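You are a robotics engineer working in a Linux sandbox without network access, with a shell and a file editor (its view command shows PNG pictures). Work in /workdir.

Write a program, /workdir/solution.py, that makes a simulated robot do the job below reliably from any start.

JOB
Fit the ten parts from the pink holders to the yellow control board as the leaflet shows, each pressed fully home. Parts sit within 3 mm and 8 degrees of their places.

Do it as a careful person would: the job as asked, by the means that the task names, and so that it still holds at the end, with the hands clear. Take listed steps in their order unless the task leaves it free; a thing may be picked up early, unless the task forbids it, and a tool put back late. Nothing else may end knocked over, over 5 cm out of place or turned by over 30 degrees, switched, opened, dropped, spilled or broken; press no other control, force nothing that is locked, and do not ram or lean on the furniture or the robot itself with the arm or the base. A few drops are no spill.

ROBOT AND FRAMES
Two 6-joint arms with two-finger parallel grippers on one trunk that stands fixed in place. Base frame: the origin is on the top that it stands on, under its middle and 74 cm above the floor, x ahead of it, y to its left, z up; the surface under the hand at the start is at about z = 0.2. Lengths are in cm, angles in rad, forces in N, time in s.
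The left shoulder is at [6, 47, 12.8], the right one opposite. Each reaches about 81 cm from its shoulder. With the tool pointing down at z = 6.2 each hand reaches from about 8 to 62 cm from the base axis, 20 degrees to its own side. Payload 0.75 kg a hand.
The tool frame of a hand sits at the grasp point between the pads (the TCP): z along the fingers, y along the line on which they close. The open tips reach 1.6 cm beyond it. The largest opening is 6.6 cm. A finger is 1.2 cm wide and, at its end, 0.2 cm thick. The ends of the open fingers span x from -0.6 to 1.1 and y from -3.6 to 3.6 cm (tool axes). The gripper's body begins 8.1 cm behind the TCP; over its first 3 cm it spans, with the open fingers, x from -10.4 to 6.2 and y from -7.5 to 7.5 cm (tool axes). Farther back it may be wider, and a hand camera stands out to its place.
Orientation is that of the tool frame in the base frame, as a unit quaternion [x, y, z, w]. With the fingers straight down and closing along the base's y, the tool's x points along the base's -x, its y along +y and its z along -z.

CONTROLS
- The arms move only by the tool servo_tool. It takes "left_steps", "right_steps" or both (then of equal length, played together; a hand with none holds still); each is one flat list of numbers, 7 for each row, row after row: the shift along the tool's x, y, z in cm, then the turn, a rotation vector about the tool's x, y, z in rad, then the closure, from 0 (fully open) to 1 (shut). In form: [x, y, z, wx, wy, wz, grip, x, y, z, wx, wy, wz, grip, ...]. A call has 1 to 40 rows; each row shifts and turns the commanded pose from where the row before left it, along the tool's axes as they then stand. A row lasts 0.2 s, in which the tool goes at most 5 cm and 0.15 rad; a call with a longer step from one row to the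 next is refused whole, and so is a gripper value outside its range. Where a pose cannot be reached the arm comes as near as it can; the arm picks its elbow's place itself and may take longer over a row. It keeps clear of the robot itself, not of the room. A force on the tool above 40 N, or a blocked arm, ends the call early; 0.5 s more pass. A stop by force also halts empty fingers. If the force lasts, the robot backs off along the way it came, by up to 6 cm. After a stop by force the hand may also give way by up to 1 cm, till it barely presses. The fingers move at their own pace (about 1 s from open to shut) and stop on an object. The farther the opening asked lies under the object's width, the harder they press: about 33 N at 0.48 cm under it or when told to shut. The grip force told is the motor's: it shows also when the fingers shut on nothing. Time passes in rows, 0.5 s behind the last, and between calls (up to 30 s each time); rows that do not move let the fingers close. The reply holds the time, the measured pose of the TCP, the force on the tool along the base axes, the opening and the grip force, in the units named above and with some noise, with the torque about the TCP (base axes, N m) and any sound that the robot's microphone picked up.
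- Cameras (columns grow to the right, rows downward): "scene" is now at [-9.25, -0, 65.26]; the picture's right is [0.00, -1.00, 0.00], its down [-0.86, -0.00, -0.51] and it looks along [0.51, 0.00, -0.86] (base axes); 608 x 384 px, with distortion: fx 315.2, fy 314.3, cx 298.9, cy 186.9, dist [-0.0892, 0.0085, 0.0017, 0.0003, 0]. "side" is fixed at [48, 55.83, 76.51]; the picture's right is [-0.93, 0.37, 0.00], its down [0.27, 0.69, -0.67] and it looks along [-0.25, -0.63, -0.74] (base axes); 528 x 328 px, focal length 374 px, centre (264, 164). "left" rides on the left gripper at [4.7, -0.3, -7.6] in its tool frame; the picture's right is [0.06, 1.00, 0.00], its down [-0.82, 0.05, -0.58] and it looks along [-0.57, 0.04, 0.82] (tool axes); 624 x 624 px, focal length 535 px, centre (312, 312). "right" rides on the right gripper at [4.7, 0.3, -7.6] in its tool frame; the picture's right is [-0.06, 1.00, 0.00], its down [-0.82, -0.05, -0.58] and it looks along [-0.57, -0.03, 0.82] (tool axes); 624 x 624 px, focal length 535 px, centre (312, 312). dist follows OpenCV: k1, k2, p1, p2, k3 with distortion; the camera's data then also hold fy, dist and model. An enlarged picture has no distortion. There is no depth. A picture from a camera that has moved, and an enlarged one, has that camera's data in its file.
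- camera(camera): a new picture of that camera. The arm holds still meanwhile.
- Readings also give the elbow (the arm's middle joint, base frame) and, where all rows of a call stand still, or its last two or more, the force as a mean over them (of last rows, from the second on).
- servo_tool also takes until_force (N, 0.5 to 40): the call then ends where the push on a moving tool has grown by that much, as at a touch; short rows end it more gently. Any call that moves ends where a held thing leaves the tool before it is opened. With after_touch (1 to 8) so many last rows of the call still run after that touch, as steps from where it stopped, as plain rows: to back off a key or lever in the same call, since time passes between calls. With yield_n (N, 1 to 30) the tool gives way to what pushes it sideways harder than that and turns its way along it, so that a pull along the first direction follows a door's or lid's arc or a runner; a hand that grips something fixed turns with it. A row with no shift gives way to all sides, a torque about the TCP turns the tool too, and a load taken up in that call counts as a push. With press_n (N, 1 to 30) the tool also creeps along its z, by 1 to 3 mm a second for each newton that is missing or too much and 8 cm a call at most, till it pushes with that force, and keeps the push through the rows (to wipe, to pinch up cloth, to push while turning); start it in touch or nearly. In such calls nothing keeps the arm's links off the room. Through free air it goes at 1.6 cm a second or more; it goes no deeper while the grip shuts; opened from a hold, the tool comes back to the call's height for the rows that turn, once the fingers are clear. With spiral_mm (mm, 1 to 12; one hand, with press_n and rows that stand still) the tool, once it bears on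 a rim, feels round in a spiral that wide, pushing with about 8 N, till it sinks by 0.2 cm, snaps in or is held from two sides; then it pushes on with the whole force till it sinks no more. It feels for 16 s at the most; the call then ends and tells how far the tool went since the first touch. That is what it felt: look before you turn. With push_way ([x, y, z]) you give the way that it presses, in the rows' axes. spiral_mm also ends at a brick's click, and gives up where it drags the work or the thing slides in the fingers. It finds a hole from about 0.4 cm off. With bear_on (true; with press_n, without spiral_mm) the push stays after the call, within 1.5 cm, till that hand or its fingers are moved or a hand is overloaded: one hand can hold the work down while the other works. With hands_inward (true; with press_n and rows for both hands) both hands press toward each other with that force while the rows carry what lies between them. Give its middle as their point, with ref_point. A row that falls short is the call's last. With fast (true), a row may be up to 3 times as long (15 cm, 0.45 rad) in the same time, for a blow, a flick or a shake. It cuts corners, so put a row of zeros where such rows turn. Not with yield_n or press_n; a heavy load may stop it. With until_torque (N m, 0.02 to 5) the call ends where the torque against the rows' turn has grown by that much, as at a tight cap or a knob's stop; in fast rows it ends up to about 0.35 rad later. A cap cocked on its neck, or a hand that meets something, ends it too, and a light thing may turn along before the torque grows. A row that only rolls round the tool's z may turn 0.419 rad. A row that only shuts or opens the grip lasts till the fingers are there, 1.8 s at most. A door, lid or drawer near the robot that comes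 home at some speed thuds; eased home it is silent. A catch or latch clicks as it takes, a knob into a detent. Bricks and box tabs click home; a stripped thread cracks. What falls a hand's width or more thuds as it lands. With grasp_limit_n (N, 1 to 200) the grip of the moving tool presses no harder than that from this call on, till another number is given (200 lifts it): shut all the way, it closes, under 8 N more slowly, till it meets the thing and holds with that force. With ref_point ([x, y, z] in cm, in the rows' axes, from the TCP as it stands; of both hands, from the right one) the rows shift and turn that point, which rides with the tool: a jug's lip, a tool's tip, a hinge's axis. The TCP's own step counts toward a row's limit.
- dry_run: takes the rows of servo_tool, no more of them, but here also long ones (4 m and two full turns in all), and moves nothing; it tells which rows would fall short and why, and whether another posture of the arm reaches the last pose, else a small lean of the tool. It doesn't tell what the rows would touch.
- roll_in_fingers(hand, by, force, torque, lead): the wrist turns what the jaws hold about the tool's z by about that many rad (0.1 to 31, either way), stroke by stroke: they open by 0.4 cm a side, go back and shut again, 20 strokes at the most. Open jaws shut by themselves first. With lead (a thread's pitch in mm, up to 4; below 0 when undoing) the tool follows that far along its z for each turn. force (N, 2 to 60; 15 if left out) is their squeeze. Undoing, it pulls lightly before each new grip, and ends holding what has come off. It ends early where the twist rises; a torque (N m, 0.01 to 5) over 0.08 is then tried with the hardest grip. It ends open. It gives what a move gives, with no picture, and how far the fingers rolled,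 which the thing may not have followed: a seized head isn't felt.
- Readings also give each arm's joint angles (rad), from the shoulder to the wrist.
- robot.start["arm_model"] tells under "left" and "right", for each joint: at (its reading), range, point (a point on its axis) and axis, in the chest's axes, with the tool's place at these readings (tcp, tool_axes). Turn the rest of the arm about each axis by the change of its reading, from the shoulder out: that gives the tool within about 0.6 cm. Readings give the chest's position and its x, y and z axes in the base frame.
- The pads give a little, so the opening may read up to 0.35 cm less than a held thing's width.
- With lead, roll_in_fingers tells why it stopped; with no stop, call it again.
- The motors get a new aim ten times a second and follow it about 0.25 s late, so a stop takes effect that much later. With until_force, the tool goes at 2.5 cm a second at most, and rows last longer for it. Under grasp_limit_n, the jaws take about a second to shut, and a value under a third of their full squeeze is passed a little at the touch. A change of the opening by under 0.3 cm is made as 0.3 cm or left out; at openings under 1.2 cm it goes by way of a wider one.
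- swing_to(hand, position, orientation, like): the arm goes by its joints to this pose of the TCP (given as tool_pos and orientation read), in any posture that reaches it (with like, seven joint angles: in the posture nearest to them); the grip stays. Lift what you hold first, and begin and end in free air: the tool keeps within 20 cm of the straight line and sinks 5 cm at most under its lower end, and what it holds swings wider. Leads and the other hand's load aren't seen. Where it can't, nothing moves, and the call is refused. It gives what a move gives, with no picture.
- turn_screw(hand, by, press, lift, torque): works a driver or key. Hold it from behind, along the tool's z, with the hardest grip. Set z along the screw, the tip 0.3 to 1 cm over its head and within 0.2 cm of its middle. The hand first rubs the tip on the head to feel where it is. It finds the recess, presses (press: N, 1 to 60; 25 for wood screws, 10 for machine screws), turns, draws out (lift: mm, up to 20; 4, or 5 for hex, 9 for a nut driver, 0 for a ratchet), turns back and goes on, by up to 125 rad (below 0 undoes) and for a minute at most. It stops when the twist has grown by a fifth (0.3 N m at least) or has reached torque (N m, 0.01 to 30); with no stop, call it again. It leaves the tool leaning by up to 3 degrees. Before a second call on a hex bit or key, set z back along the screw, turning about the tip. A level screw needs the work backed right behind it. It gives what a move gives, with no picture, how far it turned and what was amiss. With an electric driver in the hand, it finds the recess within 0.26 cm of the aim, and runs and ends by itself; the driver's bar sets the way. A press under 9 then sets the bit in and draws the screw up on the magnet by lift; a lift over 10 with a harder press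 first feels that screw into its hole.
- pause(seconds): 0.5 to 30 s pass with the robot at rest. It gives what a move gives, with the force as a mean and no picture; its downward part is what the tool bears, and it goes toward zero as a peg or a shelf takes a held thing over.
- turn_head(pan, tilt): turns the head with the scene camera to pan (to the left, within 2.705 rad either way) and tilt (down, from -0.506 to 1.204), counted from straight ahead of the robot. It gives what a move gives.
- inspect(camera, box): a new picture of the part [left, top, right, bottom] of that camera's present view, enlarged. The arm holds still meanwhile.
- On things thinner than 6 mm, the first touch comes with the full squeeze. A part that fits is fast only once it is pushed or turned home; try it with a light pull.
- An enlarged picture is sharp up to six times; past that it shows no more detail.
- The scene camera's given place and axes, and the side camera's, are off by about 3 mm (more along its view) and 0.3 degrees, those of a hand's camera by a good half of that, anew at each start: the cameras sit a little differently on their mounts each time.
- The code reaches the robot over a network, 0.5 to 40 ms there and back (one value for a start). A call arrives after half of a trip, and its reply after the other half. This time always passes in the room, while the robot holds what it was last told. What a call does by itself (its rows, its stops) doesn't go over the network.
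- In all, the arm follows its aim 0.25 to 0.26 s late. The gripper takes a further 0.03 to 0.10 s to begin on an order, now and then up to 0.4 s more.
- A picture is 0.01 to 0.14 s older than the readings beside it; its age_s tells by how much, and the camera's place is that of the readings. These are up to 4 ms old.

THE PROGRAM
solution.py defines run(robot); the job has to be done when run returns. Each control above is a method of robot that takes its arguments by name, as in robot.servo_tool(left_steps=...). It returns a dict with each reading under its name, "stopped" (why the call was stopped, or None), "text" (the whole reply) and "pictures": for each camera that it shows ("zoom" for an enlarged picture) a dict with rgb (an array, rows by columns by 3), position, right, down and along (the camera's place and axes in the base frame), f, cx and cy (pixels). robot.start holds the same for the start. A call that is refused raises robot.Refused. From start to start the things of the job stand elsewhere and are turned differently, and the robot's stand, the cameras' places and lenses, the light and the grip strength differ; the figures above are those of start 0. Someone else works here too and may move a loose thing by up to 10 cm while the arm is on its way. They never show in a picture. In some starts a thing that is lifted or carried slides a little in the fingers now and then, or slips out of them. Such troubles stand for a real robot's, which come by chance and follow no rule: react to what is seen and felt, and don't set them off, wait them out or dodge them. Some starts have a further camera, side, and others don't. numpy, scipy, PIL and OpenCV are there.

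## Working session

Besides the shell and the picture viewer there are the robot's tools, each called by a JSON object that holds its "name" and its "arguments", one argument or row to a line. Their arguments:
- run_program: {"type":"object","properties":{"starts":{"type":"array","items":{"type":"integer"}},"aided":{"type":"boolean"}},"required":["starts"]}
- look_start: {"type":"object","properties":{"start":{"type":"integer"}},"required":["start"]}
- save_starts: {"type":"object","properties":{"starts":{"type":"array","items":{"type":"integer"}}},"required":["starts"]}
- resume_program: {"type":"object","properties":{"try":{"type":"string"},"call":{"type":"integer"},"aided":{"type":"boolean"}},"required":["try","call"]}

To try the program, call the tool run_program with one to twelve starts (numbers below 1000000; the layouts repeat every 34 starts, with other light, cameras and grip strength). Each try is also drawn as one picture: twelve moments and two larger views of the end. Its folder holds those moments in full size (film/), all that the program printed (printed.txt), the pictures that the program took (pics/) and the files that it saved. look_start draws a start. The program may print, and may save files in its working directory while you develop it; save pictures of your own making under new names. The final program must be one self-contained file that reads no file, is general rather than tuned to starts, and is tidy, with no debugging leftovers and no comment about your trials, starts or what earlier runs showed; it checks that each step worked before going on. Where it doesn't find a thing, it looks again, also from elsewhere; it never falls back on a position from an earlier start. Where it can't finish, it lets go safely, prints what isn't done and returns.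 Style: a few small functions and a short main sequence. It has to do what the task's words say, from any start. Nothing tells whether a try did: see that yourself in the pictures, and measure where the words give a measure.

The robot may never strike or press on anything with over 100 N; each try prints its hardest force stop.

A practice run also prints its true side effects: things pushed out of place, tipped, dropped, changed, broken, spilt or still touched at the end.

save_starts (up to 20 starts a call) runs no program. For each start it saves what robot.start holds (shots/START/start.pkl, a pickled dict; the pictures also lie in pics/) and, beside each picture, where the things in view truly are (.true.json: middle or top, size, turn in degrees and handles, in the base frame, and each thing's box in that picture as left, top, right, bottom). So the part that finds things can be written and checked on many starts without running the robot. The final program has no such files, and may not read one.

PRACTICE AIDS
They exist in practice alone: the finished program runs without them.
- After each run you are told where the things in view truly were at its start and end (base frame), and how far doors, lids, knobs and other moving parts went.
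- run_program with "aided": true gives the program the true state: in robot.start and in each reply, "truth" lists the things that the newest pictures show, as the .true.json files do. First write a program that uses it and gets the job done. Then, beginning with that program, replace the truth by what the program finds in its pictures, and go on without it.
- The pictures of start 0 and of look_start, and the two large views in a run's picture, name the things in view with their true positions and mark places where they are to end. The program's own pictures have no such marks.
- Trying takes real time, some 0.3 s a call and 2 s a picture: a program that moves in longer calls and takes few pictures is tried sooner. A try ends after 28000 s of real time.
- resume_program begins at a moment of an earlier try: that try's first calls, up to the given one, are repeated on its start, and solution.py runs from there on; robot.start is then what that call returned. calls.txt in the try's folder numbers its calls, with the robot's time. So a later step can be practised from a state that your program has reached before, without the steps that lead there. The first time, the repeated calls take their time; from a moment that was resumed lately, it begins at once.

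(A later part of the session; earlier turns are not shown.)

```bash
cd /workdir && cat src/40_vision.py src/50_arm.py
```

```text
# ---------------------------------------------------------------- fitting shapes to pictures

def camera_pose(picture):
    axes = Rotation.from_matrix(np.array([picture["right"], picture["down"], picture["along"]]).T)
    return frame(axes.as_matrix(), picture["position"])


def grid(xs, ys):
    return np.dstack(np.meshgrid(xs, ys))


class View:
    """An undistorted picture, the camera's pose, and the (shape, pose) pairs that may hide things in it."""

    def __init__(self, picture, pose, gain=1.0, blockers=()):
        self.image = cv2.GaussianBlur(picture["rgb"] * np.float32(gain), (0, 0), 0.7)
        self.f, self.centre = picture["f"], np.array([picture["cx"], picture["cy"]]) - 0.5
        self.size = np.array(self.image.shape[1::-1])
        self.pose, self.eye, self.blockers = pose, pose[:3, 3], list(blockers)

    def pixels(self, points):
        local = (points - self.eye) @ self.pose[:3, :3]
        return local[..., :2] / np.maximum(local[..., 2:], 0.1) * self.f + self.centre

    def rays(self, pixels):
        flat = (pixels - self.centre) / self.f
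        return unit(np.concatenate([flat, np.ones_like(flat[..., :1])], -1)) @ self.pose[:3, :3].T

    def colours(self, pixels, blur=0.0):
        image = cv2.GaussianBlur(self.image, (0, 0), blur) if blur > 0.6 else self.image
        return cv2.remap(image, pixels.astype("f4"), None, cv2.INTER_LINEAR, borderMode=cv2.BORDER_REPLICATE)

    def cast(self, shape, T, rays):
        return shape.cast(apply(inv(T), self.eye), rays @ T[:3, :3])

    def inside(self, pixels):
        return ((pixels > 2) & (pixels < self.size - 3)).all(-1)

    def shows(self, points):
        seen = self.inside(self.pixels(points))
        for shape, T in self.blockers:
            sight = points[seen] - self.eye
            seen[seen] = self.cast(shape, T, unit(sight))[0] > norm(sight, axis=1) - 0.1
        return seen

    def scale(self, point):
        """Pixels per cm at a point."""
        return self.f / max(1.0, (point - self.eye) @ self.pose[:3, 2])


def likeness(colours, paint):
    """From 0 to 1: how well colours agree with a paint. The more vivid the paint, the less its shading counts."""
    pale = (0.25 + 0.75 * paint.min(-1) / paint.max(-1))[..., None]
    paint = paint * np.clip(colours.sum(-1, keepdims=True) / paint.sum(-1, keepdims=True), pale, pale**-0.3)
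    hue = ((unit(colours + 25) - unit(paint + 25)) ** 2).sum(-1)
    light = np.abs(np.log((colours.sum(-1) + 40) / (paint.sum(-1) + 40)) + 0.1)
    return np.exp(-hue / 0.13**2 / 2 - (np.maximum(light - 0.35, 0) / 0.3) ** 2 / 2)


def visible_edges(shape, T, view):
    points, steps, sides, paint1, paint2 = shape.edges(apply(inv(T), view.eye), view.inside(view.pixels(apply(T, shape.points))))
    seen = view.shows(apply(T, points))
    return points[seen], steps[seen], sides[seen], paint1[seen], paint2[seen]


def match(edges, T, view, reach):
    """For each edge sample the best picture edge across it: its pixel, the normal, a weight, the sample's length."""
    points, steps, sides, paint1, paint2 = edges
    pixels = view.pixels(apply(T, points))
    along = view.pixels(apply(T, points + steps)) - pixels
    normals = unit(along[:, ::-1] * [1, -1])
    normals *= np.sign(((view.pixels(apply(T, points + 0.01 * sides)) - pixels) * normals).sum(1))[:, None]
    offsets = np.arange(-reach - 3, reach + 4.0)
    profile = view.colours(pixels[:, None] + offsets[:, None] * normals[:, None])
    slope = (profile[:, 4:-2] - profile[:, 2:-4]) / 2
    open1, open2 = np.isnan(paint1[:, :1]), np.isnan(paint2[:, :1])
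    paint1, paint2 = np.where(open1, paint2, paint1)[:, None], np.where(open2, paint1, paint2)[:, None]
    like1, like2 = likeness(profile[:, 1:-5], paint1), likeness(profile[:, 5:-1], paint2)
    agree = np.where(open1, 1 - 0.7 * like1, 0.15 + 0.85 * like1) * np.where(open2, 1 - 0.7 * like2, 0.15 + 0.85 * like2)
    strength = np.where((paint1 != paint2).any(2), np.maximum((slope * unit(paint2 - paint1)).sum(2), 0), norm(slope, axis=2))
    peak = (strength[:, 1:-1] > strength[:, :-2]) & (strength[:, 1:-1] >= strength[:, 2:])
    score = peak * (strength / (strength + 4) * agree)[:, 1:-1] * np.exp(-(offsets[4:-4] / reach) ** 2)
    rows, best = np.arange(len(points)), score.argmax(1)
    a, b, c = strength[rows, best], strength[rows, best + 1], strength[rows, best + 2]
    offset = offsets[best + 4] + np.clip((a - c) / (2 * (a - 2 * b + c) - 1e-6), -0.5, 0.5)
    return pixels + offset[:, None] * normals, normals, score[rows, best], norm(along, axis=1)


def fit(shape, T, view, spread, reaches=(8, 5, 3, 3), prior=None, axes=np.eye(3)):
    """Moves a shape till its edges lie on the picture's.

    spread says how far it may stray from the prior pose, along and about the given axes."""
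    prior, axes = T if prior is None else prior, np.kron(np.eye(2), axes)
    stiffness = axes * 8 / np.array(spread) ** 2 @ axes.T
    for reach in reaches:
        edges = visible_edges(shape, T, view)
        if len(edges[0]) < 10:
            break
        targets, normals, weights, _ = match(edges, T, view, reach)
        for _ in range(3):
            points = apply(T, edges[0])
            local = (points - view.eye) @ view.pose[:3, :3]
            error = ((targets - view.pixels(points)) * normals).sum(1)
            pull = np.c_[normals, -(normals * local[:, :2]).sum(1) / local[:, 2]] * view.f / local[:, 2:] @ view.pose[:3, :3].T
            J = np.c_[pull, np.cross(points - T[:3, 3], pull)]
            weighted = J.T * weights / (1 + (error / (reach / 3)) ** 2)
            step = np.linalg.solve(weighted @ J + stiffness, weighted @ error + stiffness @ difference(prior, T))
            T = frame(rot(*step[3:]) @ T[:3, :3], T[:3, 3] + step[:3])
    return T


def balanced_share(normals, lengths, shares):
    """The share of the edges that is found, which is high only if they are found running all ways."""
    found, shown = [np.linalg.det(normals.T * (lengths * share) @ normals) for share in (shares, 1)]
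    return np.sqrt(max(found, 0) / (shown + 1e-6))


def agreement(shape, T, view):
    """The share of the edges that the picture bears out in the right colours, and their length in view, in cm."""
    edges = visible_edges(shape, T, view)
    if len(edges[0]) < 10:
        return 0.0, 0.0
    targets, normals, weights, lengths = match(edges, T, view, 4)
    scale = view.scale(T[:3, 3])
    error = ((targets - view.pixels(apply(T, edges[0]))) * normals).sum(1) / max(1, scale / 35)
    return balanced_share(normals, lengths, weights * np.exp(-error**2 / 2)), lengths.sum() / scale


def quality(shape, T, view):
    """The share of the edges that the picture shows in any colour: over 0.5 where the pose is right, else under 0.4."""
    points, steps = visible_edges(shape, T, view)[:2]
    if len(points) < 10:
        return 0.0
    pixels, pitch = view.pixels(apply(T, points)), max(1, view.scale(T[:3, 3]) / 30)
    along = view.pixels(apply(T, points + steps)) - pixels
    normals = unit(along[:, ::-1] * [1, -1])
    window = grid(np.arange(-1, 2), np.arange(-2, 3)).reshape(-1, 2) * pitch @ np.stack([unit(along), normals], 1)
    light = np.log(view.colours(pixels[:, None] + window, pitch / 2) + 20).reshape(-1, 5, 3, 3)
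    across = (((light[:, 2:] - light[:, :-2]).mean(2) / 2) ** 2).mean(2)
    aslant = (((light[:, 1:-1, 2] - light[:, 1:-1, 0]) / 2) ** 2).mean(2)
    return balanced_share(normals, norm(along, axis=1), (across / (across + 8 * aslant + 0.02**2)).max(1))


class Patch:
    """Maps of the edge directions and paints around a place in a view, for trying many poses quickly."""
    SCALE = 16

    def __init__(self, part, view, place, radius):
        self.part, self.view, self.radius = part, view, radius
        self.zoom = self.SCALE / view.scale(place)
        half = int((radius + 3.6) * self.SCALE)
        self.width, self.origin = 2 * half + 1, view.pixels(place) - half / self.zoom
        pixels = grid(np.arange(self.width), np.arange(self.width)) / self.zoom + self.origin
        image = view.colours(pixels, 0.4 / self.zoom)
        coarse = view.rays(pixels[::3, ::3]).reshape(-1, 3) * (norm(place - view.eye) - 0.4) + view.eye
        seen = view.shows(coarse).reshape(pixels[::3, ::3].shape[:2]).astype("f4")
        seen = cv2.resize(seen, image.shape[:2])
        light = np.log(image + 20)
        gx, gy = cv2.Sobel(light, -1, 1, 0) / 8, cv2.Sobel(light, -1, 0, 1) / 8
        xx, yy, xy = (gx * gx).mean(2), (gy * gy).mean(2), (gx * gy).mean(2)
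        angle, strength = np.arctan2(2 * xy, xx - yy) / 2, (xx + yy) / (xx + yy + 0.022**2)
        edges = np.array([cv2.GaussianBlur(cv2.dilate(strength * np.cos(angle - k * PI / 8) ** 8, np.ones((3, 3))), (0, 0), 0.8)
                          for k in range(8)])
        self.edges = (edges - 0.5 * edges.mean(0) - 0.25) * seen
        self.paints = np.array([(2 * likeness(image, paint) * novelty(image, self.SCALE) - 1) * seen
                                for paint in part.shape.paint], "f4")

    def cells(self, points):
        return (self.view.pixels(points) - self.origin) * self.zoom

    def score(self, T, shifts=np.zeros((1, 2), int)):
        shape, stride = self.part.shape, [1, self.width]
        points, steps = shape.edges(apply(inv(T), self.view.eye))[:2]
        cells = self.cells(apply(T, points))
        along = self.cells(apply(T, points + steps)) - cells
        bins = np.round(np.arctan2(along[:, 1], along[:, 0]) / PI * 8 + 4).astype(int) % 8
        low, high = cells.min(0).astype(int), cells.max(0)
        area = grid(np.arange(low[0], high[0], 3), np.arange(low[1], high[1], 3)).reshape(-1, 2).astype(int)
        hit = self.view.cast(shape, T, self.view.rays(area / self.zoom + self.origin))[1]
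        edge = self.edges.take((bins * self.width**2 + cells.round().astype(int) @ stride)[:, None] + shifts @ stride, mode="clip")
        paint = self.paints.take((hit * self.width**2 + area @ stride)[hit >= 0, None] + shifts @ stride, mode="clip")
        return norm(along, axis=1) @ edge / self.SCALE + paint.sum(0) * (3 / self.SCALE) ** 2

    def slide(self, T, normal):
        """The best place for the part within the plane with this normal, and its score."""
        steps = np.arange(-self.radius * self.SCALE, self.radius * self.SCALE + 1, 2 if self.radius > 0.7 else 1).astype(int)
        shifts = grid(steps, steps).reshape(-1, 2)
        scores = self.score(T, shifts)
        ray = self.view.rays(self.view.pixels(T[:3, 3]) + shifts[scores.argmax()] / self.zoom)
        return scores.max(), frame(T[:3, :3], self.view.eye + ray * ((T[:3, 3] - self.view.eye) @ normal) / (ray @ normal))

    def evidence(self, T):
        """How much speaks for a pose, roughly in cm of edge."""
        share, length = agreement(self.part.shape, T, self.view)
        return length * (1.2 * (share - 0.15) + 0.6 * (quality(self.part.shape, T, self.view) - 0.45)) + 0.5 * self.score(T)[0]


def novelty(image, scale):
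    """From 0 to 1: how much each pixel stands out from the background around it."""
    small = cv2.resize(np.clip(image, 0, 255).astype("u1"), None, fx=4 / scale, fy=4 / scale, interpolation=cv2.INTER_AREA)
    background = cv2.resize(cv2.medianBlur(small, 29), image.shape[1::-1]).astype("f4")
    return 1 - np.exp(-(np.log((image + 20) / (background + 20)) ** 2).mean(2) / 0.08**2)


def resting(part, R, place, floor):
    lowest = (part.shape.corners @ R.T)[:, 2].min() + part.sunk * (R[2, 2] > 0.9)
    return frame(R, [*(place - R @ part.middle)[:2], floor - lowest])


def floors(world, eye, place):
    """The heights of the surfaces on which a thing that is seen toward a place may rest."""
    return [MAT] + [floor for floor in (HOLDER_HEIGHT, BOARD_HEIGHT) if world.distance(np.array(
        [[*on_ray(eye, place, floor + z)[:2], floor - 0.08] for z in (0.5, 1.1, 1.7)])).min() < 0]


def search(part, view, place, world, ups):
    """The poses in which the part may lie toward a place, as (evidence, quality, pose), best first."""
    found, body = [], part.shape.corners[part.shape.corners[:, 2] > 0.3]
    for floor in floors(world, view.eye, place):
        spot, peaks = on_ray(view.eye, place, floor + 1), []
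        patch = Patch(part, view, spot, 1.8)
        for up in ups:
            yaws = [0.0] if part.round and not any(up[:2]) else np.arange(30) * PI / 15
            ring = [patch.slide(resting(part, rot(z=yaw) @ raising(up), spot, floor), UP) for yaw in yaws]
            peaks += [ring[i] for i in range(len(ring)) if ring[i][0] >= max(ring[i - 1][0], ring[(i + 1) % len(ring)][0])]
        for _, T in sorted(peaks, key=lambda peak: -peak[0])[:10]:
            T = fit(part.shape, T, view, (0.6, 0.6, 0.25, 0.3, 0.3, 0.4), (12, 8, 5, 3, 3) if ups is ASKEW else (8, 5, 3, 3))
            buried = max(0, -0.2 - world.distance(apply(T, body)).min())
            found.append((patch.evidence(T) - 6 * buried, quality(part.shape, T, view), T))
    return sorted(found, key=lambda entry: -entry[0])


def follow(part, T, view, spread, axes=np.eye(3)):
    """Finds a part again near a pose; returns the new pose and the patch of the view around it."""
    patch = Patch(part, view, apply(T, part.middle), max(0.4, 2 * spread[0]))
    return fit(part.shape, patch.slide(T, view.pose[:3, 2])[1], view, spread, prior=T, axes=axes), patch


def fit_board(view, T, slack):
    """The board's pose in a view that may be aimed wrongly by `slack` pixels, and the share of its edges found."""
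    if slack > 12:
        pixels = grid(*(np.arange(-slack, size + slack, 6) for size in view.size))
        rays = view.rays(pixels.reshape(-1, 2))
        expected = (view.cast(BOARD, T, rays)[1] == 0).reshape(pixels.shape[:2]).astype("f4") * 2 - 1
        seen = view.shows(view.eye + 12 * rays).reshape(expected.shape)
        yellow = (likeness(view.colours(pixels), BOARD.paint[0]) * 2 - 1) * seen
        margin = slack // 6
        scores = cv2.matchTemplate(expected, yellow[margin:-margin, margin:-margin].astype("f4"), cv2.TM_CCORR)
        across, down = (margin - np.array(cv2.minMaxLoc(scores)[3])) * 6 / view.f
        T = view.pose @ turn(-down, across) @ inv(view.pose) @ T
    spread = np.array([1, 1, 1, 0.05, 0.05, 0.05]) * min(1, slack / 40)
    T = fit(BOARD, T, view, spread, (20, 14, 9, 5, 3, 3) if slack > 12 else (12, 7, 4, 3))
    return T, agreement(BOARD, T, view)[0]


def white_balance(view, T):
    """The gains that give the tops of the white sockets their nominal colour."""
    points = apply(T, [[x, y, z] for x, middle, z in ((-5.2, -4, 1), (-3.95, -4, 1), (3.88, -5.8, 1.1), (4.52, -5.8, 1.1))
                       for y in middle + np.arange(-2, 2.1, 0.25)])
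    points = points[view.shows(points)]
    return PAINT["white"] / np.median(view.colours(view.pixels(points)[None])[0], axis=0) if len(points) > 10 else np.ones(3)


# ---------------------------------------------------------------- one arm

SAG = np.array([0, -12, 0, 0, 0, 0]) * 1e-3
SLACK = np.array([3, 9, 4, 2.5, 1.5, 5]) * 1e-3
STILL = np.array([0.5, 0.6, 1, 2, 2, 4]) * 1e-3
STIFFNESS = np.array([240, 240, 240, 60, 60, 30]) * 100.0
PARKED = {"left": frame(DOWN, (24, 36, 20)), "right": frame(DOWN, (30, -36, 20))}


class Arm:
    """Works in true poses: it makes up for the joints' zero errors, their sag and their friction."""

    def __init__(self, cell, side):
        self.cell, self.side = cell, side
        self.offset, self.base, self.bias = np.zeros(6), np.zeros(3), SAG
        self.aim = self.joints()
        self.given_mount = self.mount = inv(self.pose()) @ camera_pose(cell.robot.start["pictures"][side])
        self.grip, self.gain, self.held = 0.0, np.ones(3), None

    @property
    def other(self):
        return self.cell.arms["left" if self.side == "right" else "right"]

    @property
    def gap(self):
        return self.cell.reply[self.side + "_finger_gap"]

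    @property
    def hand(self):
        return hand_shape(round(self.gap, 1))

    def joints(self):
        reply = self.cell.reply
        R = Rotation.from_quat(reply[self.side + "_orientation"]).as_matrix()
        return backward(self.side, frame(R, reply[self.side + "_tool_pos"])) + self.offset

    def pose(self, q=None):
        return shift(*self.base) @ forward(self.side, self.joints() if q is None else q)

    def solve(self, T):
        return backward(self.side, shift(*-self.base) @ T)

    def leeway(self, T):
        return leeway(self.side, self.solve(T) - self.offset)

    def play(self, aims, rest=1, **options):
        """Sends the joints through these aims."""
        rows = []
        for aim in aims:
            for count in itertools.count(1):
                poses = [forward(self.side, self.aim + (aim - self.aim) * k / count) for k in range(count + 1)]
                steps = [inv(a) @ b for a, b in zip(poses, poses[1:])]
                if all(norm(step[:3, 3]) < 3.5 and np.trace(step) > 2 + 2 * np.cos(0.14) for step in steps):
                    break
            rows += [[*step[:3, 3], *rotvec(step), self.grip] for step in steps]
            self.aim = aim
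        rows += [[0] * 6 + [self.grip]] * rest
        for first in range(0, len(rows), 40):
            numbers = [float(number) for row in rows[first:first + 40] for number in row]
            self.cell.reply = self.cell.robot.servo_tool(**{self.side + "_steps": numbers}, **options)
            dbg.moved(self) #DBG
            if self.cell.reply["stopped"]:
                self.aim = self.joints() - self.offset
                return False
        return True

    def open(self, gap):
        self.grip = float(np.clip(1 - gap / OPENING, 0, 1))
        self.play([])

    def glide(self, goal, pace=1.0, learn=True):
        """Goes straight to a pose, `pace` cm a row. Learns from where it comes to rest, unless it touches."""
        start, target = self.pose(), self.solve(goal)
        way, change = difference(goal, start), target - self.joints()
        count = int(max(norm(way[:3]) / pace, norm(way[3:]) / 0.1)) + 1
        moving, lead = np.abs(change) > STILL, self.bias + SLACK * np.sign(change) - self.offset
        done = self.play([np.where(moving, self.solve(between(start, goal, (k + 1) / count)) + lead, self.aim)
                          for k in range(count)])
        if done and learn:
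            self.bias = self.bias + 0.5 * moving * np.clip(target - self.joints(), -0.015, 0.015)
        return done

    def settle(self, goal, tolerance, pace=1.0):
        """Glides to a pose and corrects what is left, a few times at most."""
        for attempt in range(4):
            moved, error = self.glide(goal, pace), norm(difference(goal, self.pose())[:3])
            if not moved or (attempt > 1 and error > 0.6):
                raise Setback(f"the {self.side} arm met something")
            if error < tolerance * (1 + attempt / 4):
                break

    def dive(self, drop, force, point):
        """Lowers a point of the tool by `drop`, and then loads the joints' springs with a force straight down."""
        J = jacobian(self.side, self.joints(), point)
        low, load = self.aim - drop * inv(J)[:, 2], -force * J[2] / STIFFNESS
        self.play([(self.aim + low) / 2, low, low + load / 2, low + load], rest=2)

    def push(self, force, point, rows=3):
        """Sets the joints' springs so that a point of the tool presses straight down with this force."""
        q = self.joints()
        goal = q - self.offset + self.bias - force * jacobian(self.side, q, point)[2] / STIFFNESS
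        return self.play(np.linspace(self.aim, goal, rows + 1)[1:])

    def press(self, forces, point):
        """Bears down harder and harder till something snaps home, and eases off again. Tells whether it snapped."""
        for force in forces:
            going = self.push(force, point)
            snapped = "snap" in self.cell.reply["text"]
            dbg.say("push", force, self.cell.reply[self.side + "_contact_force"], apply(self.pose(), point), snapped) #DBG
            if snapped or not going:
                break
        if going:
            self.push(force, point, 1)
            dbg.say("push", force, self.cell.reply[self.side + "_contact_force"], apply(self.pose(), point)) #DBG
        self.push(0, point)
        return snapped

    def room(self, T, hand):
        """The least gap between the hand at this pose and the table, the things on it and the other hand."""
        gaps = [apply(T, hand.corners)[:, 2].min() - MAT, clearance(hand, T, self.cell.world)]
        relative = inv(self.other.pose()) @ T
        return min(gaps + [clearance(hand, relative, self.other.hand)] * bool(norm(relative[:3, 3]) < 40))

    def detours(self, goal):
        """Lists of poses by way of which the hand might go to the goal, simplest first."""
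        side = np.sign(SHOULDERS[self.side][1])
        ends = [[[], [shift(z=max(2, 14 - T[2, 3])) @ T], [T @ shift(z=-8)], [shift(y=9 * side) @ T]] for T in (self.pose(), goal)]
        ways = [first + middle + last for middle in ([], [frame(DOWN, (24, 16 * side, 18))], [PARKED[self.side]])
                for first in ends[0] for last in ends[1]]
        return sorted(ways, key=len)

    def travel(self, goal):
        """Goes by the joints to a pose in free air, by a detour where the direct way is not clear."""
        needed = min(3.0 if self.held else 1.5, self.room(self.pose(), self.hand) - 0.3, self.room(goal, self.hand) - 0.3)
        best = (min(needed, 0.5) - 1e-6, None)
        for stops in self.detours(goal):
            path = [self.joints()] + [self.solve(T) for T in stops + [goal]]
            samples = np.vstack([np.linspace(a, b, 3 + int(np.abs(b - a) @ [20, 20, 15, 8, 8, 4]))[1:]
                                 for a, b in zip(path, path[1:])])
            if min(leeway(self.side, q - self.offset) for q in samples) < min(-0.05, leeway(self.side, self.aim) - 0.02):
                continue
            rooms = list(itertools.takewhile(lambda room: room > best[0], (self.room(self.pose(q), self.hand) for q in samples)))
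            best = (min(rooms), path) if len(rooms) == len(samples) else best
            if best[1] and best[0] >= needed:
                break
        if best[1] is None:
            raise Setback(f"no clear way for the {self.side} arm")
        arrived = self.play([q - self.offset + self.bias for q in best[1][1:]], rest=2)
        if not arrived or np.abs(self.joints() - best[1][-1]).max() > 0.07:
            dbg.say("OFF", (self.joints() - best[1][-1]) * 1e3) #DBG
            self.aim = self.joints() - self.offset + SAG * arrived
            raise Setback(f"the {self.side} arm was held up")

    def park(self):
        if norm(difference(self.pose(), PARKED[self.side])[:3]) > 4:
            self.travel(PARKED[self.side])

    def view(self, target=None, zoom=1.0):
        """A picture of the hand camera, enlarged about a point."""
        robot, picture = self.cell.robot, self.cell.robot.start["pictures"][self.side]
        if zoom > 1:
            local = apply(inv(self.pose() @ self.mount), target)
            reply = robot.inspect(camera=self.side, box=zoom_box(picture, local, zoom))
        else:
            reply = robot.camera(camera=self.side)
        picture = next(iter(reply["pictures"].values()))
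        q = backward(self.side, camera_pose(picture) @ inv(self.given_mount)) + self.offset
        blockers = [(hand_shape(round(self.gap, 1), False), self.pose(q)), (self.other.hand, self.other.pose())]
        view = View(picture, self.pose(q) @ self.mount, self.gain, blockers)
        view.joints, view.tool = q, self.pose(q)
        dbg.shot(view, picture, reply, self) #DBG
        return view

    def viewpoint(self, target, heading, slant, distance):
        """The tool pose from which the hand camera looks at a point, with this heading and slant from the vertical."""
        R = rot(z=heading) @ DOWN @ rot(y=0.61 - slant)
        return frame(R, target - R @ (self.mount[:3, 3] + distance * self.mount[:3, 2]))

    def look(self, target, heading, slant=0.6, distance=17.0, points=None):
        """Brings the camera as near to the wanted viewpoint as it can get while it sees the points well."""
        options = []
        for swing, tilt, back in itertools.product(np.arange(-8, 8) * PI / 8, (0.1, 0.35, 0.6, 0.85), (0, 5)):
            T = self.viewpoint(target, heading + swing, tilt, distance + back)
            if self.leeway(T) > 0.03:
                options.append((abs(swing) + 1.5 * abs(tilt - slant) + 0.15 * back, T))
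        best = (np.inf, None)
        for cost, T in sorted(options, key=lambda option: option[0]):
            if cost < best[0] and self.room(T, self.hand) > 1.8:
                if points is not None:
                    eye = (T @ self.mount)[:3, 3]
                    cost += 8 * np.mean(self.cell.world.cast(eye, unit(points - eye))[0] < norm(points - eye, axis=1) - 0.3)
                best = (cost, T) if cost < best[0] else best
        if best[1] is None:
            raise Setback(f"the {self.side} hand cannot look there")
        self.travel(best[1])

    def calibrate(self):
        """Finds the joints' zero errors from views of the board."""
        board, sign, sights, gains = self.cell.board, np.sign(SHOULDERS[self.side][1]), [], []
        for heading, slant, distance, y in ((0, 0.6, 26, 0), (-1.5, 0.8, 22, -2), (-1.2, 0.35, 20, 4), (-2.8, 0.6, 19, 3),
                                            (1.5, 0.6, 19, 3), (0.2, 0.85, 18, 5), (0, 0.45, 17, -3)):
            self.look(apply(board, [0, sign * y, 0]), sign * heading, slant, distance)
            view = self.view()
            T, share = fit_board(view, board, 96 if len(sights) < 3 else 48)
            dbg.draw("calibrate", view, [(BOARD, T)], share, difference(T, board)) #DBG
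            if share > 0.25:
                gains.append(white_balance(view, T) * self.gain)
                self.gain = np.median(gains, axis=0)
                sights.append((view.joints - self.offset, board @ inv(T) @ view.pose))
                self.adjust(sights)
        self.park()
        if len(sights) < 4:
            raise Setback(f"the {self.side} camera did not make out the board")

    def adjust(self, sights):
        """Fits the zero errors, the base and the camera mount to pairs of joint readings and true camera poses."""
        def misfit(values):
            self.offset, self.base = values[:6], values[6:9]
            self.mount = self.given_mount @ frame(rot(*values[12:]), values[9:12])
            errors = [difference(self.pose(q + self.offset) @ self.mount @ shift(z=12), seen @ shift(z=12)) for q, seen in sights]
            return np.r_[np.ravel(errors / np.repeat([0.1, 0.004], 3)), values / np.repeat([0.05, 0.05, 0.25, 0.15, 0.003], 3)]
        residue = misfit(least_squares(misfit, np.zeros(15), loss="soft_l1", f_scale=2, x_scale="jac").x)
        dbg.say("adjust", self.offset * 1e3, self.base, difference(self.mount, self.given_mount)[:3], np.abs(residue[:-15]).reshape(-1, 6).max(0)) #DBG


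def zoom_box(picture, local, zoom):
    """The box of a camera's picture that is enlarged about a point, given in the camera's axes."""
    flat, size = local[:2] / local[2], np.array(picture["rgb"].shape[1::-1])
    k1, k2 = picture.get("dist", (0, 0))[:2]
    pixel = flat * (1 + k1 * (flat @ flat) + k2 * (flat @ flat) ** 2) * picture["f"] + [picture["cx"], picture["cy"]]
    corner = np.clip(pixel - size / zoom / 2, 0, size - size / zoom)
    return [int(value) for value in (*corner, *(corner + size / zoom))]
```

```bash
cd /workdir && cat src/60_cell.py src/70_plans.py
```

```text
# ---------------------------------------------------------------- the table as the cameras see it

MAP_SCALE = 6
MAP = grid(np.arange(5, 64, 1 / MAP_SCALE), np.arange(-50, 46, 1 / MAP_SCALE))
Sighting = collections.namedtuple("Sighting", "evidence quality pose part place")


class Chart:
    """The table as from above, at one height, pieced together from views that share an eye."""

    def __init__(self, views, height):
        self.eye, self.height = views[0].eye, height
        points = np.dstack([MAP, np.full(MAP.shape[:2], height)])
        self.image = np.zeros(points.shape, "f4")
        for view in views:
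            pixels = view.pixels(points)
            self.image[view.inside(pixels)] = view.colours(pixels)[view.inside(pixels)]

    def cover(self, solids):
        """The cells in which these solids, or nothing at all, appear."""
        mask = (self.image.sum(2) == 0).astype("u1")
        for _, corners, _ in solids:
            cells = (on_ray(self.eye, corners, self.height)[:, :2] - MAP[0, 0]) * MAP_SCALE
            cv2.fillConvexPoly(mask, cv2.convexHull(cells.round().astype("i4")), 1)
        return cv2.dilate(mask, np.ones((3, 3)))

    def outlines(self, mask, least):
        """The outlines, in cm, of a mask's regions that are larger than `least`."""
        contours = cv2.findContours(mask.astype("u1"), cv2.RETR_EXTERNAL, cv2.CHAIN_APPROX_SIMPLE)[0]
        return [(MAP[0, 0] + contour[:, 0] / MAP_SCALE).astype("f4") for contour in contours
                if cv2.contourArea(contour) > least * MAP_SCALE**2]

    def candidates(self, part, solids, count):
        """The places, likeliest first, at which something of the part's colour stands out that is none of the solids."""
        paints = part.shape.paint[:2 if part.name == "display" else 1]
        alike = [solid for solid in solids if solid[0] == "paper" or likeness(np.array(PAINT[solid[0]]), paints[0]) > 0.3]
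        like = np.max([likeness(self.image, paint) for paint in paints], axis=0)
        like *= novelty(self.image, MAP_SCALE) * (1 - self.cover(alike))
        score = cv2.GaussianBlur(like, (0, 0), 0.7 * MAP_SCALE) - cv2.blur(like, (7 * MAP_SCALE,) * 2)
        places, least = [], max(0.05, score.max() / 5)
        while len(places) < count and score.max() > least:
            column, row = cv2.minMaxLoc(score)[3]
            places.append(np.array([*MAP[row, column], self.height]))
            cv2.circle(score, (column, row), int(2.5 * MAP_SCALE), 0, -1)
        return places


def find_holders(views):
    chart, solids = Chart(views, HOLDER_HEIGHT), []
    red, green, blue = chart.image.transpose(2, 0, 1)
    for outline in chart.outlines((red > 1.17 * green) & (blue > 0.85 * green) & (red < 1.7 * green) & (red > 90), 80):
        centre, size, angle = cv2.minAreaRect(outline)
        T = frame(rot(z=np.radians(angle) + PI / 2 * (size[1] > size[0])), [centre[0] + 0.3, centre[1], MAT])
        view = min(views, key=lambda view: norm(view.pixels(T[:3, 3]) - view.size / 2))
        T = fit(HOLDER, T, view, (1, 1, 0.02, 0.003, 0.003, 0.1), (12, 8, 5, 3))
        dbg.say("holder", T[:3, 3], np.degrees(rotvec(T)[2]), size) #DBG
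        solids += placed(HOLDER.solids, T)
    return solids


def find_leaflets(views, board):
    """Wedges that lean back from the long edges, behind the board, at which paper meets the darker mats."""
    light = Chart(views, MAT).image.min(2)
    before = np.roll(cv2.dilate(light, np.ones((1, 11))), 7, axis=1)
    step = np.clip(np.roll(cv2.blur(light, (3, 1)), -3, axis=1) - before, 0, 40) - 14
    step = np.where(before > 0, step, 0) - 50 * (MAP[..., 0] < board[0, 3] + 13).astype("f4")
    solids = []
    for _ in range(2):
        options = []
        for slope in np.arange(-0.16, 0.17, 0.02):
            sheared = cv2.remap(step, ((MAP - MAP[0, 0] + MAP[..., ::-1] * [slope, 0]) * MAP_SCALE).astype("f4"), None, cv2.INTER_LINEAR)
            sums = cv2.blur(np.pad(sheared, ((18 * MAP_SCALE,) * 2, (0, 0))), (1, 42 * MAP_SCALE), borderType=cv2.BORDER_CONSTANT)
            _, best, _, cell = cv2.minMaxLoc(sums)
            options.append((best, slope, *MAP[0, 0] + np.array(cell) / MAP_SCALE - [0, 18]))
        best, slope, x, middle = max(options)
        dbg.say("leaflet", best, x + slope * middle, middle, np.degrees(slope)) #DBG
        if best > 2:
            solids.append(("paper", np.array([[x + slope * y + back, y, z] for y in (middle - 21.7, middle + 21.7)
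                                              for back, z in ((0, 0), (12, 27), (21, 0))]), 0.0))
            step[np.abs(MAP[..., 1] - middle) < 22] = -14
    return solids


def find_bystanders(views):
    """Prisms round the things on the green mat, which belong to another job."""
    chart = Chart(views, 0.8)
    red, green, blue = chart.image.transpose(2, 0, 1)
    bare = (green > 1.35 * red) & (green > 1.1 * blue)
    inside = np.zeros(bare.shape, "u1")
    for outline in chart.outlines(bare, 150):
        cv2.fillConvexPoly(inside, cv2.convexHull(((outline - MAP[0, 0]) * MAP_SCALE).astype("i4")), 1)
    things = cv2.morphologyEx(cv2.erode(inside, np.ones((7, 7))) & ~bare, cv2.MORPH_OPEN, np.ones((5, 5)))
    return [("paper", np.array([[*corner, z] for corner in cv2.boxPoints(cv2.minAreaRect(outline)) for z in (0, 2.4)]), 0.0)
            for outline in chart.outlines(things, 1.5)]


class Cell:
    """The robot and what is known of the table."""

    def __init__(self, robot, parts):
        self.robot, self.reply, self.parts = robot, robot.start, parts
        self.board, self.correction, self.gain = None, np.eye(4), np.ones(3)
        self.scenery, self.bystanders, self.loose, self.fitted = [], [], {}, []
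        self.sightings, self.mistakes = [], []
        self.arms = {side: Arm(self, side) for side in SHOULDERS}
        self.rebuild()

    def rebuild(self):
        """Gathers all that is in the way."""
        self.fixed = ROBOT_BULK + self.scenery + (placed(BOARD_BULK, self.board) if self.board is not None else [])
        for part in self.fitted:
            self.fixed += placed(part.bulk, self.board @ part.seat)
        loose = [solid for part, T in self.loose.items() for solid in placed(part.bulk, T)]
        self.world = Shape(self.fixed + self.bystanders + loose, 0.7)

    def view(self, target, zoom):
        local = apply(inv(self.correction @ camera_pose(self.overview)), target)
        reply = self.robot.inspect(camera="scene", box=zoom_box(self.overview, local, zoom))
        picture = reply["pictures"]["zoom"]
        view = View(picture, self.correction @ camera_pose(picture), self.gain)
        dbg.shot(view, picture, reply, None) #DBG
        return view

    def photograph(self):
        """Views of the whole table, with both arms out of the way."""
        for arm in self.arms.values():
            arm.park()
        return [self.view(np.array([x, y, 0]), 2.3) for x in (18, 44) for y in (-24, 20)]

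    def find_board(self):
        self.reply = self.robot.turn_head(pan=0.0, tilt=1.0)
        self.overview = self.robot.camera(camera="scene")["pictures"]["scene"]
        chart = Chart(self.photograph(), BOARD_HEIGHT)
        yellow = (chart.image[..., :2].min(2) > 2 * chart.image[..., 2] + 15).astype("f4")
        column, row = cv2.minMaxLoc(cv2.blur(yellow, (14 * MAP_SCALE, 22 * MAP_SCALE)))[3]
        T = shift(*MAP[row, column], BOARD_HEIGHT)
        for _ in range(2):
            view = self.view(T[:3, 3], 4)
            T, share = fit_board(view, T, 48)
            self.gain = self.gain * white_balance(view, T)
        dbg.draw("board", view, [(BOARD, T)], share, self.gain, T[:3, 3]) #DBG
        if share < 0.25:
            raise Setback("the control board is not to be seen")
        self.board = frame(rot(z=rotvec(T)[2]), on_ray(view.eye, T[:3, 3], BOARD_HEIGHT))
        self.correction = self.board @ inv(T) @ self.correction
        self.survey()

    def survey(self):
        """Takes new pictures of the table. Each thing on it is put down as the part that explains it best.

        What was seen before and is not seen now may be hidden, and still counts for a little."""
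        views = self.photograph()
        self.scenery, self.bystanders, self.loose = find_holders(views) + find_leaflets(views, self.board), [], {}
        self.rebuild()
        chart, hands = Chart(views, 1.2), [solid for arm in self.arms.values() for solid in placed(arm.hand.solids, arm.pose())]
        fresh = [self.sight(part, place) for part in self.parts if part not in self.fitted
                 for place in chart.candidates(part, self.fixed + hands, 5)]
        hidden = [seen._replace(evidence=min(seen.evidence, 4)) for seen in self.sightings
                  if seen.quality > 0.55 and seen.part not in self.fitted
                  and not any(new.part is seen.part and norm(new.place - seen.place) < 0.3 for new in fresh)]
        self.sightings = sorted(fresh + hidden, key=lambda seen: -seen.evidence)
        taken = []
        for seen in self.sightings:
            place = apply(seen.pose, seen.part.middle)
            if (seen.evidence > 2 and seen.quality > 0.42 and seen.part not in self.loose
                    and not self.mistaken(seen.part, place) and all(norm(place - other) > 1.5 for other in taken)):
                self.loose[seen.part] = seen.pose
                taken.append(place)
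        self.bystanders = [solid for solid in find_bystanders(views)
                           if all(norm(solid[1].mean(0) - place) > 2.5 for place in taken)]
        self.rebuild()
        dbg.stock(self, chart) #DBG

    def sight(self, part, place):
        """How the part would lie if it were the thing at this place; known already where nothing has moved."""
        for seen in self.sightings:
            if seen.part is part and norm(seen.place - place) < 0.3:
                return seen
        view = self.view(place, 6)
        view.blockers = [(self.world, np.eye(4))]
        seen = Sighting(*search(part, view, place, self.world, part.rests)[0], part, place)
        dbg.draw("sighting " + part.name, view, [(part.shape, seen.pose)], seen.evidence, seen.quality, place, dbg.error(view, part, seen.pose)) #DBG
        return seen

    def forget(self, place):
        self.sightings = [seen for seen in self.sightings if norm((apply(seen.pose, seen.part.middle) - place)[:2]) > 2]

    def mistaken(self, part, place):
        """Whether a closer look has shown that the part is not at this place."""
        return any(other is part and norm((place - spot)[:2]) < 1.2 for other, spot in self.mistakes)

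    def nearest_arm(self, place):
        return min(self.arms.values(), key=lambda arm: norm(place - SHOULDERS[arm.side]))


# ---------------------------------------------------------------- choosing grasps and poses

Grasp = collections.namedtuple("Grasp", "cost tool width opening")
Meeting = collections.namedtuple("Meeting", "cost grasp pose")
BY_THE_TABLE = 8.0


def grasps(part, toward, limit):
    """Ways to pinch the part, cheapest first, with the tool at most `limit` off a direction in the part's frame."""
    half, found = part.body / 2, []
    sides = [(spin[:3, 0], part.body[0]) for spin in part.spins] if part.round else [
        (sign * axis, width) for axis, width in zip(np.eye(3)[:2], part.body) for sign in (1, -1)]
    for closing, width in sides + [(sign * UP, 2 * (part.body[2] - part.middle[2])) for sign in (1, -1)]:
        if abs(closing @ toward) > np.sin(min(limit, 0.7)):
            continue
        centre = part.middle if closing[2] else np.array([0, part.hold[0] * abs(closing[0]), half[2]])
        face = face_points(part, closing)
        straight = unit(toward - closing * (closing @ toward))
        for tilt in np.arange(-4, 5) * 0.2:
            approach = rot(*closing * tilt) @ straight
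            off = np.arccos(np.clip(approach @ toward, -1, 1))
            if off > limit:
                continue
            R = np.c_[np.cross(closing, approach), closing, approach]
            deep, wide = [np.min(half / (np.abs(R[:, k]) + 1e-6)) for k in (2, 0)]
            for depth, aside in itertools.product({min(deep - short, part.hold[1] - deep) for short in (0.1, 0.22, 0.35, 0.55, 0.8, 1.2)}, (0, -0.45, 0.45)):
                across, behind = np.abs(face @ R[:, 0] - aside * wide), depth - face @ approach
                area = 0.01 * np.count_nonzero((behind > 0) & (across < 0.6 + 0.3 * behind)) * (1 + part.round)
                cost = 2.5 * abs(closing[2]) + 1.2 * off + 1.5 * max(0, 1.2 - area) + 0.2 * (deep - depth) + abs(aside)
                tool = frame(R, centre + (depth - TIP) * approach + (aside * wide - 0.25) * R[:, 0])
                found += [Grasp(cost + extra, tool, width, round(min(width + spare, OPENING), 1))
                          for spare, extra in ((1.4, 0), (0.7, 0.5)) if area > 0.3]
    return sorted(found, key=lambda grasp: grasp.cost)


def face_points(part, closing):
    """Points, a millimetre apart and counted from its middle, of the face on which a pad can bear."""
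    first = np.array([1.0, 0, 0]) if closing[2] else UP
    axes = np.array([first, np.cross(closing, first)])
    half = np.abs(axes) @ part.body / 2 - 0.08
    if part.round:
        half = np.array([half[0] * (0.7 if closing[2] else 1), 0.7 if closing[2] else 0.3])
    return grid(*(np.arange(0.05 - extent, extent, 0.1) for extent in half)).reshape(-1, 2) @ axes


def strain(arm, T, margin=0.0):
    """The cost of an awkward posture."""
    q = arm.solve(T) - arm.offset
    room = leeway(arm.side, q)
    return np.inf if room < 0.02 + margin else 4 * max(0, 0.15 - room) + 3 * max(0, 0.85 - q[2]) + 2 * max(0, 0.6 - q[4])


def tightness(gap, least, ample):
    """The cost of passing this close."""
    return np.inf if gap < least else 1.5 * max(0, ample - gap) / (ample - least)


def plan_insertion(arm, part, tool, width, margin=0.0):
    """The cost of seating the part with this grasp, and the seat, in the turn that suits best."""
    best, slant = (np.inf, None), np.arccos(np.clip(-tool[2, 2], -1, 1))
    lever = norm(apply(tool, [0.25, 0, 1.0])[:2])
    for spin in part.spins if slant < 0.7 - margin else ():
        seat = arm.cell.board @ part.seat @ spin
        T = seat @ tool
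        facing_out = unit(part.seat[:2, 3] + [0.01, 0]) @ -T[:2, 0]
        cost = 1.5 * slant + lever + strain(arm, T, margin) + strain(arm, shift(z=4) @ T, margin) + 0.2 * (1 + facing_out)
        if cost < best[0]:
            cost += tightness(clearance(hand_shape(round(width + 0.8, 1)), T, arm.cell.world), margin - 0.03, 0.45)
            best = (cost, seat) if cost < best[0] else best
    return best


def receiving_grasps(arm, part):
    """The grasps from above with which this arm can seat the part, cheapest first."""
    found, known = [], {}
    for grasp in grasps(part, -UP, 0.45):
        if norm(apply(grasp.tool, [0.25, 0, 1.0])[:2]) < 0.7:
            kind = tuple((grasp.tool[2] if len(part.spins) > 1 else grasp.tool.ravel()).round(2)) + (grasp.width,)
            if kind not in known:
                known[kind] = plan_insertion(arm, part, grasp.tool, grasp.width, 0.08)[0]
            found += [grasp._replace(cost=grasp.cost + known[kind])] * bool(known[kind] < np.inf)
    return sorted(found, key=lambda grasp: grasp.cost)


def plan_meeting(giver, tool, width, offers, margin=0.0):
    """The taker's grasp and the part's pose for handing it over low above the free table, or None."""
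    taker, hand, usable = giver.other, hand_shape(round(width, 1)), []
    for offer in offers:
        if len(usable) < 4 or offer.cost < sorted(grasp.cost for grasp in usable)[3]:
            gap = min(clearance(hand_shape(round(opening, 1)), inv(tool) @ offer.tool @ shift(z=-back), hand)
                      for opening, back in ((offer.width, 0), (offer.opening, 0), (offer.opening, 1.5)))
            usable += [offer._replace(cost=offer.cost + tightness(gap, 0.03, 0.4))] * bool(gap > 0.03 + 2 * margin)
    inward, options = -np.sign(SHOULDERS[giver.side][1]) * PI / 2, []
    for offer in sorted(usable, key=lambda grasp: grasp.cost)[:4]:
        for swing, slant, roll in itertools.product((-1, -0.6, 0, 0.6, 1), (0.45, 0.8, 1.15, 1.5), np.arange(12) * PI / 6):
            R = rot(z=inward + swing) @ rot(y=PI - slant) @ rot(z=roll) @ tool[:3, :3].T
            facing = R @ offer.tool[:3, 2]
            if facing[2] < 0.15 and facing[1] * inward < 0.1:
                for x, z in ((15, 9), (17, 14), (22, 18)):
                    T = frame(R, (x, 0, z))
                    cost = offer.cost + 0.08 * z + strain(giver, T @ tool, margin) + strain(taker, T @ offer.tool, margin)
                    options += [Meeting(cost, offer, T)] * bool(cost < np.inf)
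    for meeting in sorted(options, key=lambda option: option.cost)[:60]:
        poses = [(arm, meeting.pose @ grip @ shift(z=-back))
                 for arm, grip in ((giver, tool), (taker, meeting.grasp.tool)) for back in (0, 5)]
        if all(arm.leeway(T) > 0.03 + margin and apply(T, hand.corners)[:, 2].min() > 3
               and clearance(hand, T, arm.cell.world) > 2 for arm, T in poses):
            return meeting
    return None


def plan_pick(arm, part, T):
    """The best grasp of a loose part, or None; its cost counts the whole way to the socket."""
    floor = np.clip(apply(T, part.shape.corners)[:, 2].min(), MAT - 0.4, MAT)
    offers, options = None, []
    for grasp in grasps(part, T[:3, :3].T @ -UP, 0.85):
        if len(options) >= 80 or (options and grasp.cost > min(option.cost for option in options) + 2):
            break
        tool, hand = T @ grasp.tool, hand_shape(grasp.opening)
        cost = grasp.cost + tightness(apply(tool, hand.corners)[:, 2].min() - floor, 0.04, 0.05)
        cost += cost < np.inf and strain(arm, tool) + strain(arm, tool @ shift(z=-5))
        if cost < np.inf:
            gap = min(clearance(hand, tool @ shift(z=-back), arm.cell.world) for back in (0, 1.5, 4))
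            cost += tightness(gap, -0.1, 0.5) + 20 * max(0, 0.12 - gap)
        options += [grasp._replace(cost=cost)] * bool(cost < np.inf)
    best, tried = None, []
    for grasp in sorted(options, key=lambda option: option.cost):
        if (best and grasp.cost + 1 > best.cost) or len(tried) == 10:
            break
        if any(norm(difference(grasp.tool, other) * [1, 1, 1, 1.5, 1.5, 1.5]) < 0.4 for other in tried):
            continue
        tried.append(grasp.tool)
        rest = plan_insertion(arm, part, grasp.tool, grasp.width, 0.08)[0]
        if rest == np.inf:
            offers = receiving_grasps(arm.other, part) if offers is None else offers
            meeting = plan_meeting(arm, grasp.tool, grasp.width, offers, 0.06)
            rest = 1 + meeting.cost if meeting else np.inf
        grasp = grasp._replace(cost=grasp.cost + min(rest, BY_THE_TABLE + layings(part, grasp.tool, grasp.width)[0][0]))
        best = grasp if best is None or grasp.cost < best.cost else best
    return best


def best_pick(cell, part, T):
    """The arm that had best take the part and its grasp; no grasp if neither can get at it."""
    plans = [(arm, grasp) for arm in cell.arms.values() if (grasp := plan_pick(arm, part, T))]
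    dbg.say("plans", [(arm.side, round(float(grasp.cost), 1)) for arm, grasp in plans]) #DBG
    return min(plans, key=lambda plan: plan[1].cost, default=(cell.nearest_arm(T[:3, 3]), None))


def layings(part, tool, width):
    """Ways to set down the part from this grasp, cheapest first: cost, the part's direction that is up, its height.

    The part tips over onto the face that is lowest, which had better not be its top."""
    hand, found = hand_shape(round(min(width + 1.2, OPENING), 1)).corners, []
    spare = np.where(hand[:, 2] < 0, 1.0, 0.05)
    for lean in itertools.product((0, -0.25, 0.25, -0.5, 0.5, -0.7, 0.7), np.arange(-1.05, 1.1, 0.15)):
        up = tool[:3, :3] @ rot(*lean) @ -UP
        lowest = (part.shape.corners @ up).min()
        drop = max(0, lowest - (apply(tool, hand) @ up - spare).min())
        face = np.abs(up / part.body).argmax()
        fall = np.arccos(min(1, norm(up[:2]) if part.round and face < 2 else abs(up[face])))
        awkward = 5 * np.clip(4 + 3 * np.abs(up / part.body)[:2].max() * part.body[2] / up[2], 0, 1) if up[2] < 0 else 0
        found.append((3 * drop + 1.5 * fall + awkward + 0.5 * norm(lean) + 0.5 * (face == 1), up, MAT + drop - lowest))
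    return sorted(found, key=lambda laying: laying[0])


def plan_parking(arm, part, held):
    """The tool pose that sets the held part down on the free table where both arms reach it."""
    cell, hand, options = arm.cell, hand_shape(round(min(arm.gap + 1.2, OPENING), 1)), []
    spots = np.array([[x, y, 3.0] for x in (12, 15, 18, 21) for y in range(-16, 17, 4)])
    crowding = np.maximum(0, 5.5 - np.minimum(cell.world.distance(spots), cell.world.distance(spots - 2.5 * UP)))
    crowding += 0.08 * np.abs(spots[:, 1]) + 0.1 * np.abs(spots[:, 0] - 16)
    for cost, up, height in layings(part, inv(held), arm.gap)[:16]:
        for i, yaw in itertools.product(np.argsort(crowding)[:5], np.arange(12) * PI / 6):
            R = rot(z=yaw) @ raising(up)
            T = frame(R, [*(spots[i] - R @ part.middle)[:2], height]) @ inv(held)
            options.append((cost + crowding[i] + sum(strain(arm, pose) for pose in (T, shift(z=4) @ T, T @ shift(z=-4))), T))
    for cost, T in sorted(options, key=lambda option: option[0]):
        if cost < np.inf and min(clearance(hand, T @ shift(z=-back), cell.world) for back in (0, 4)) > 1:
            return T
    raise Setback(f"no room to lay the {part.name} down")
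```

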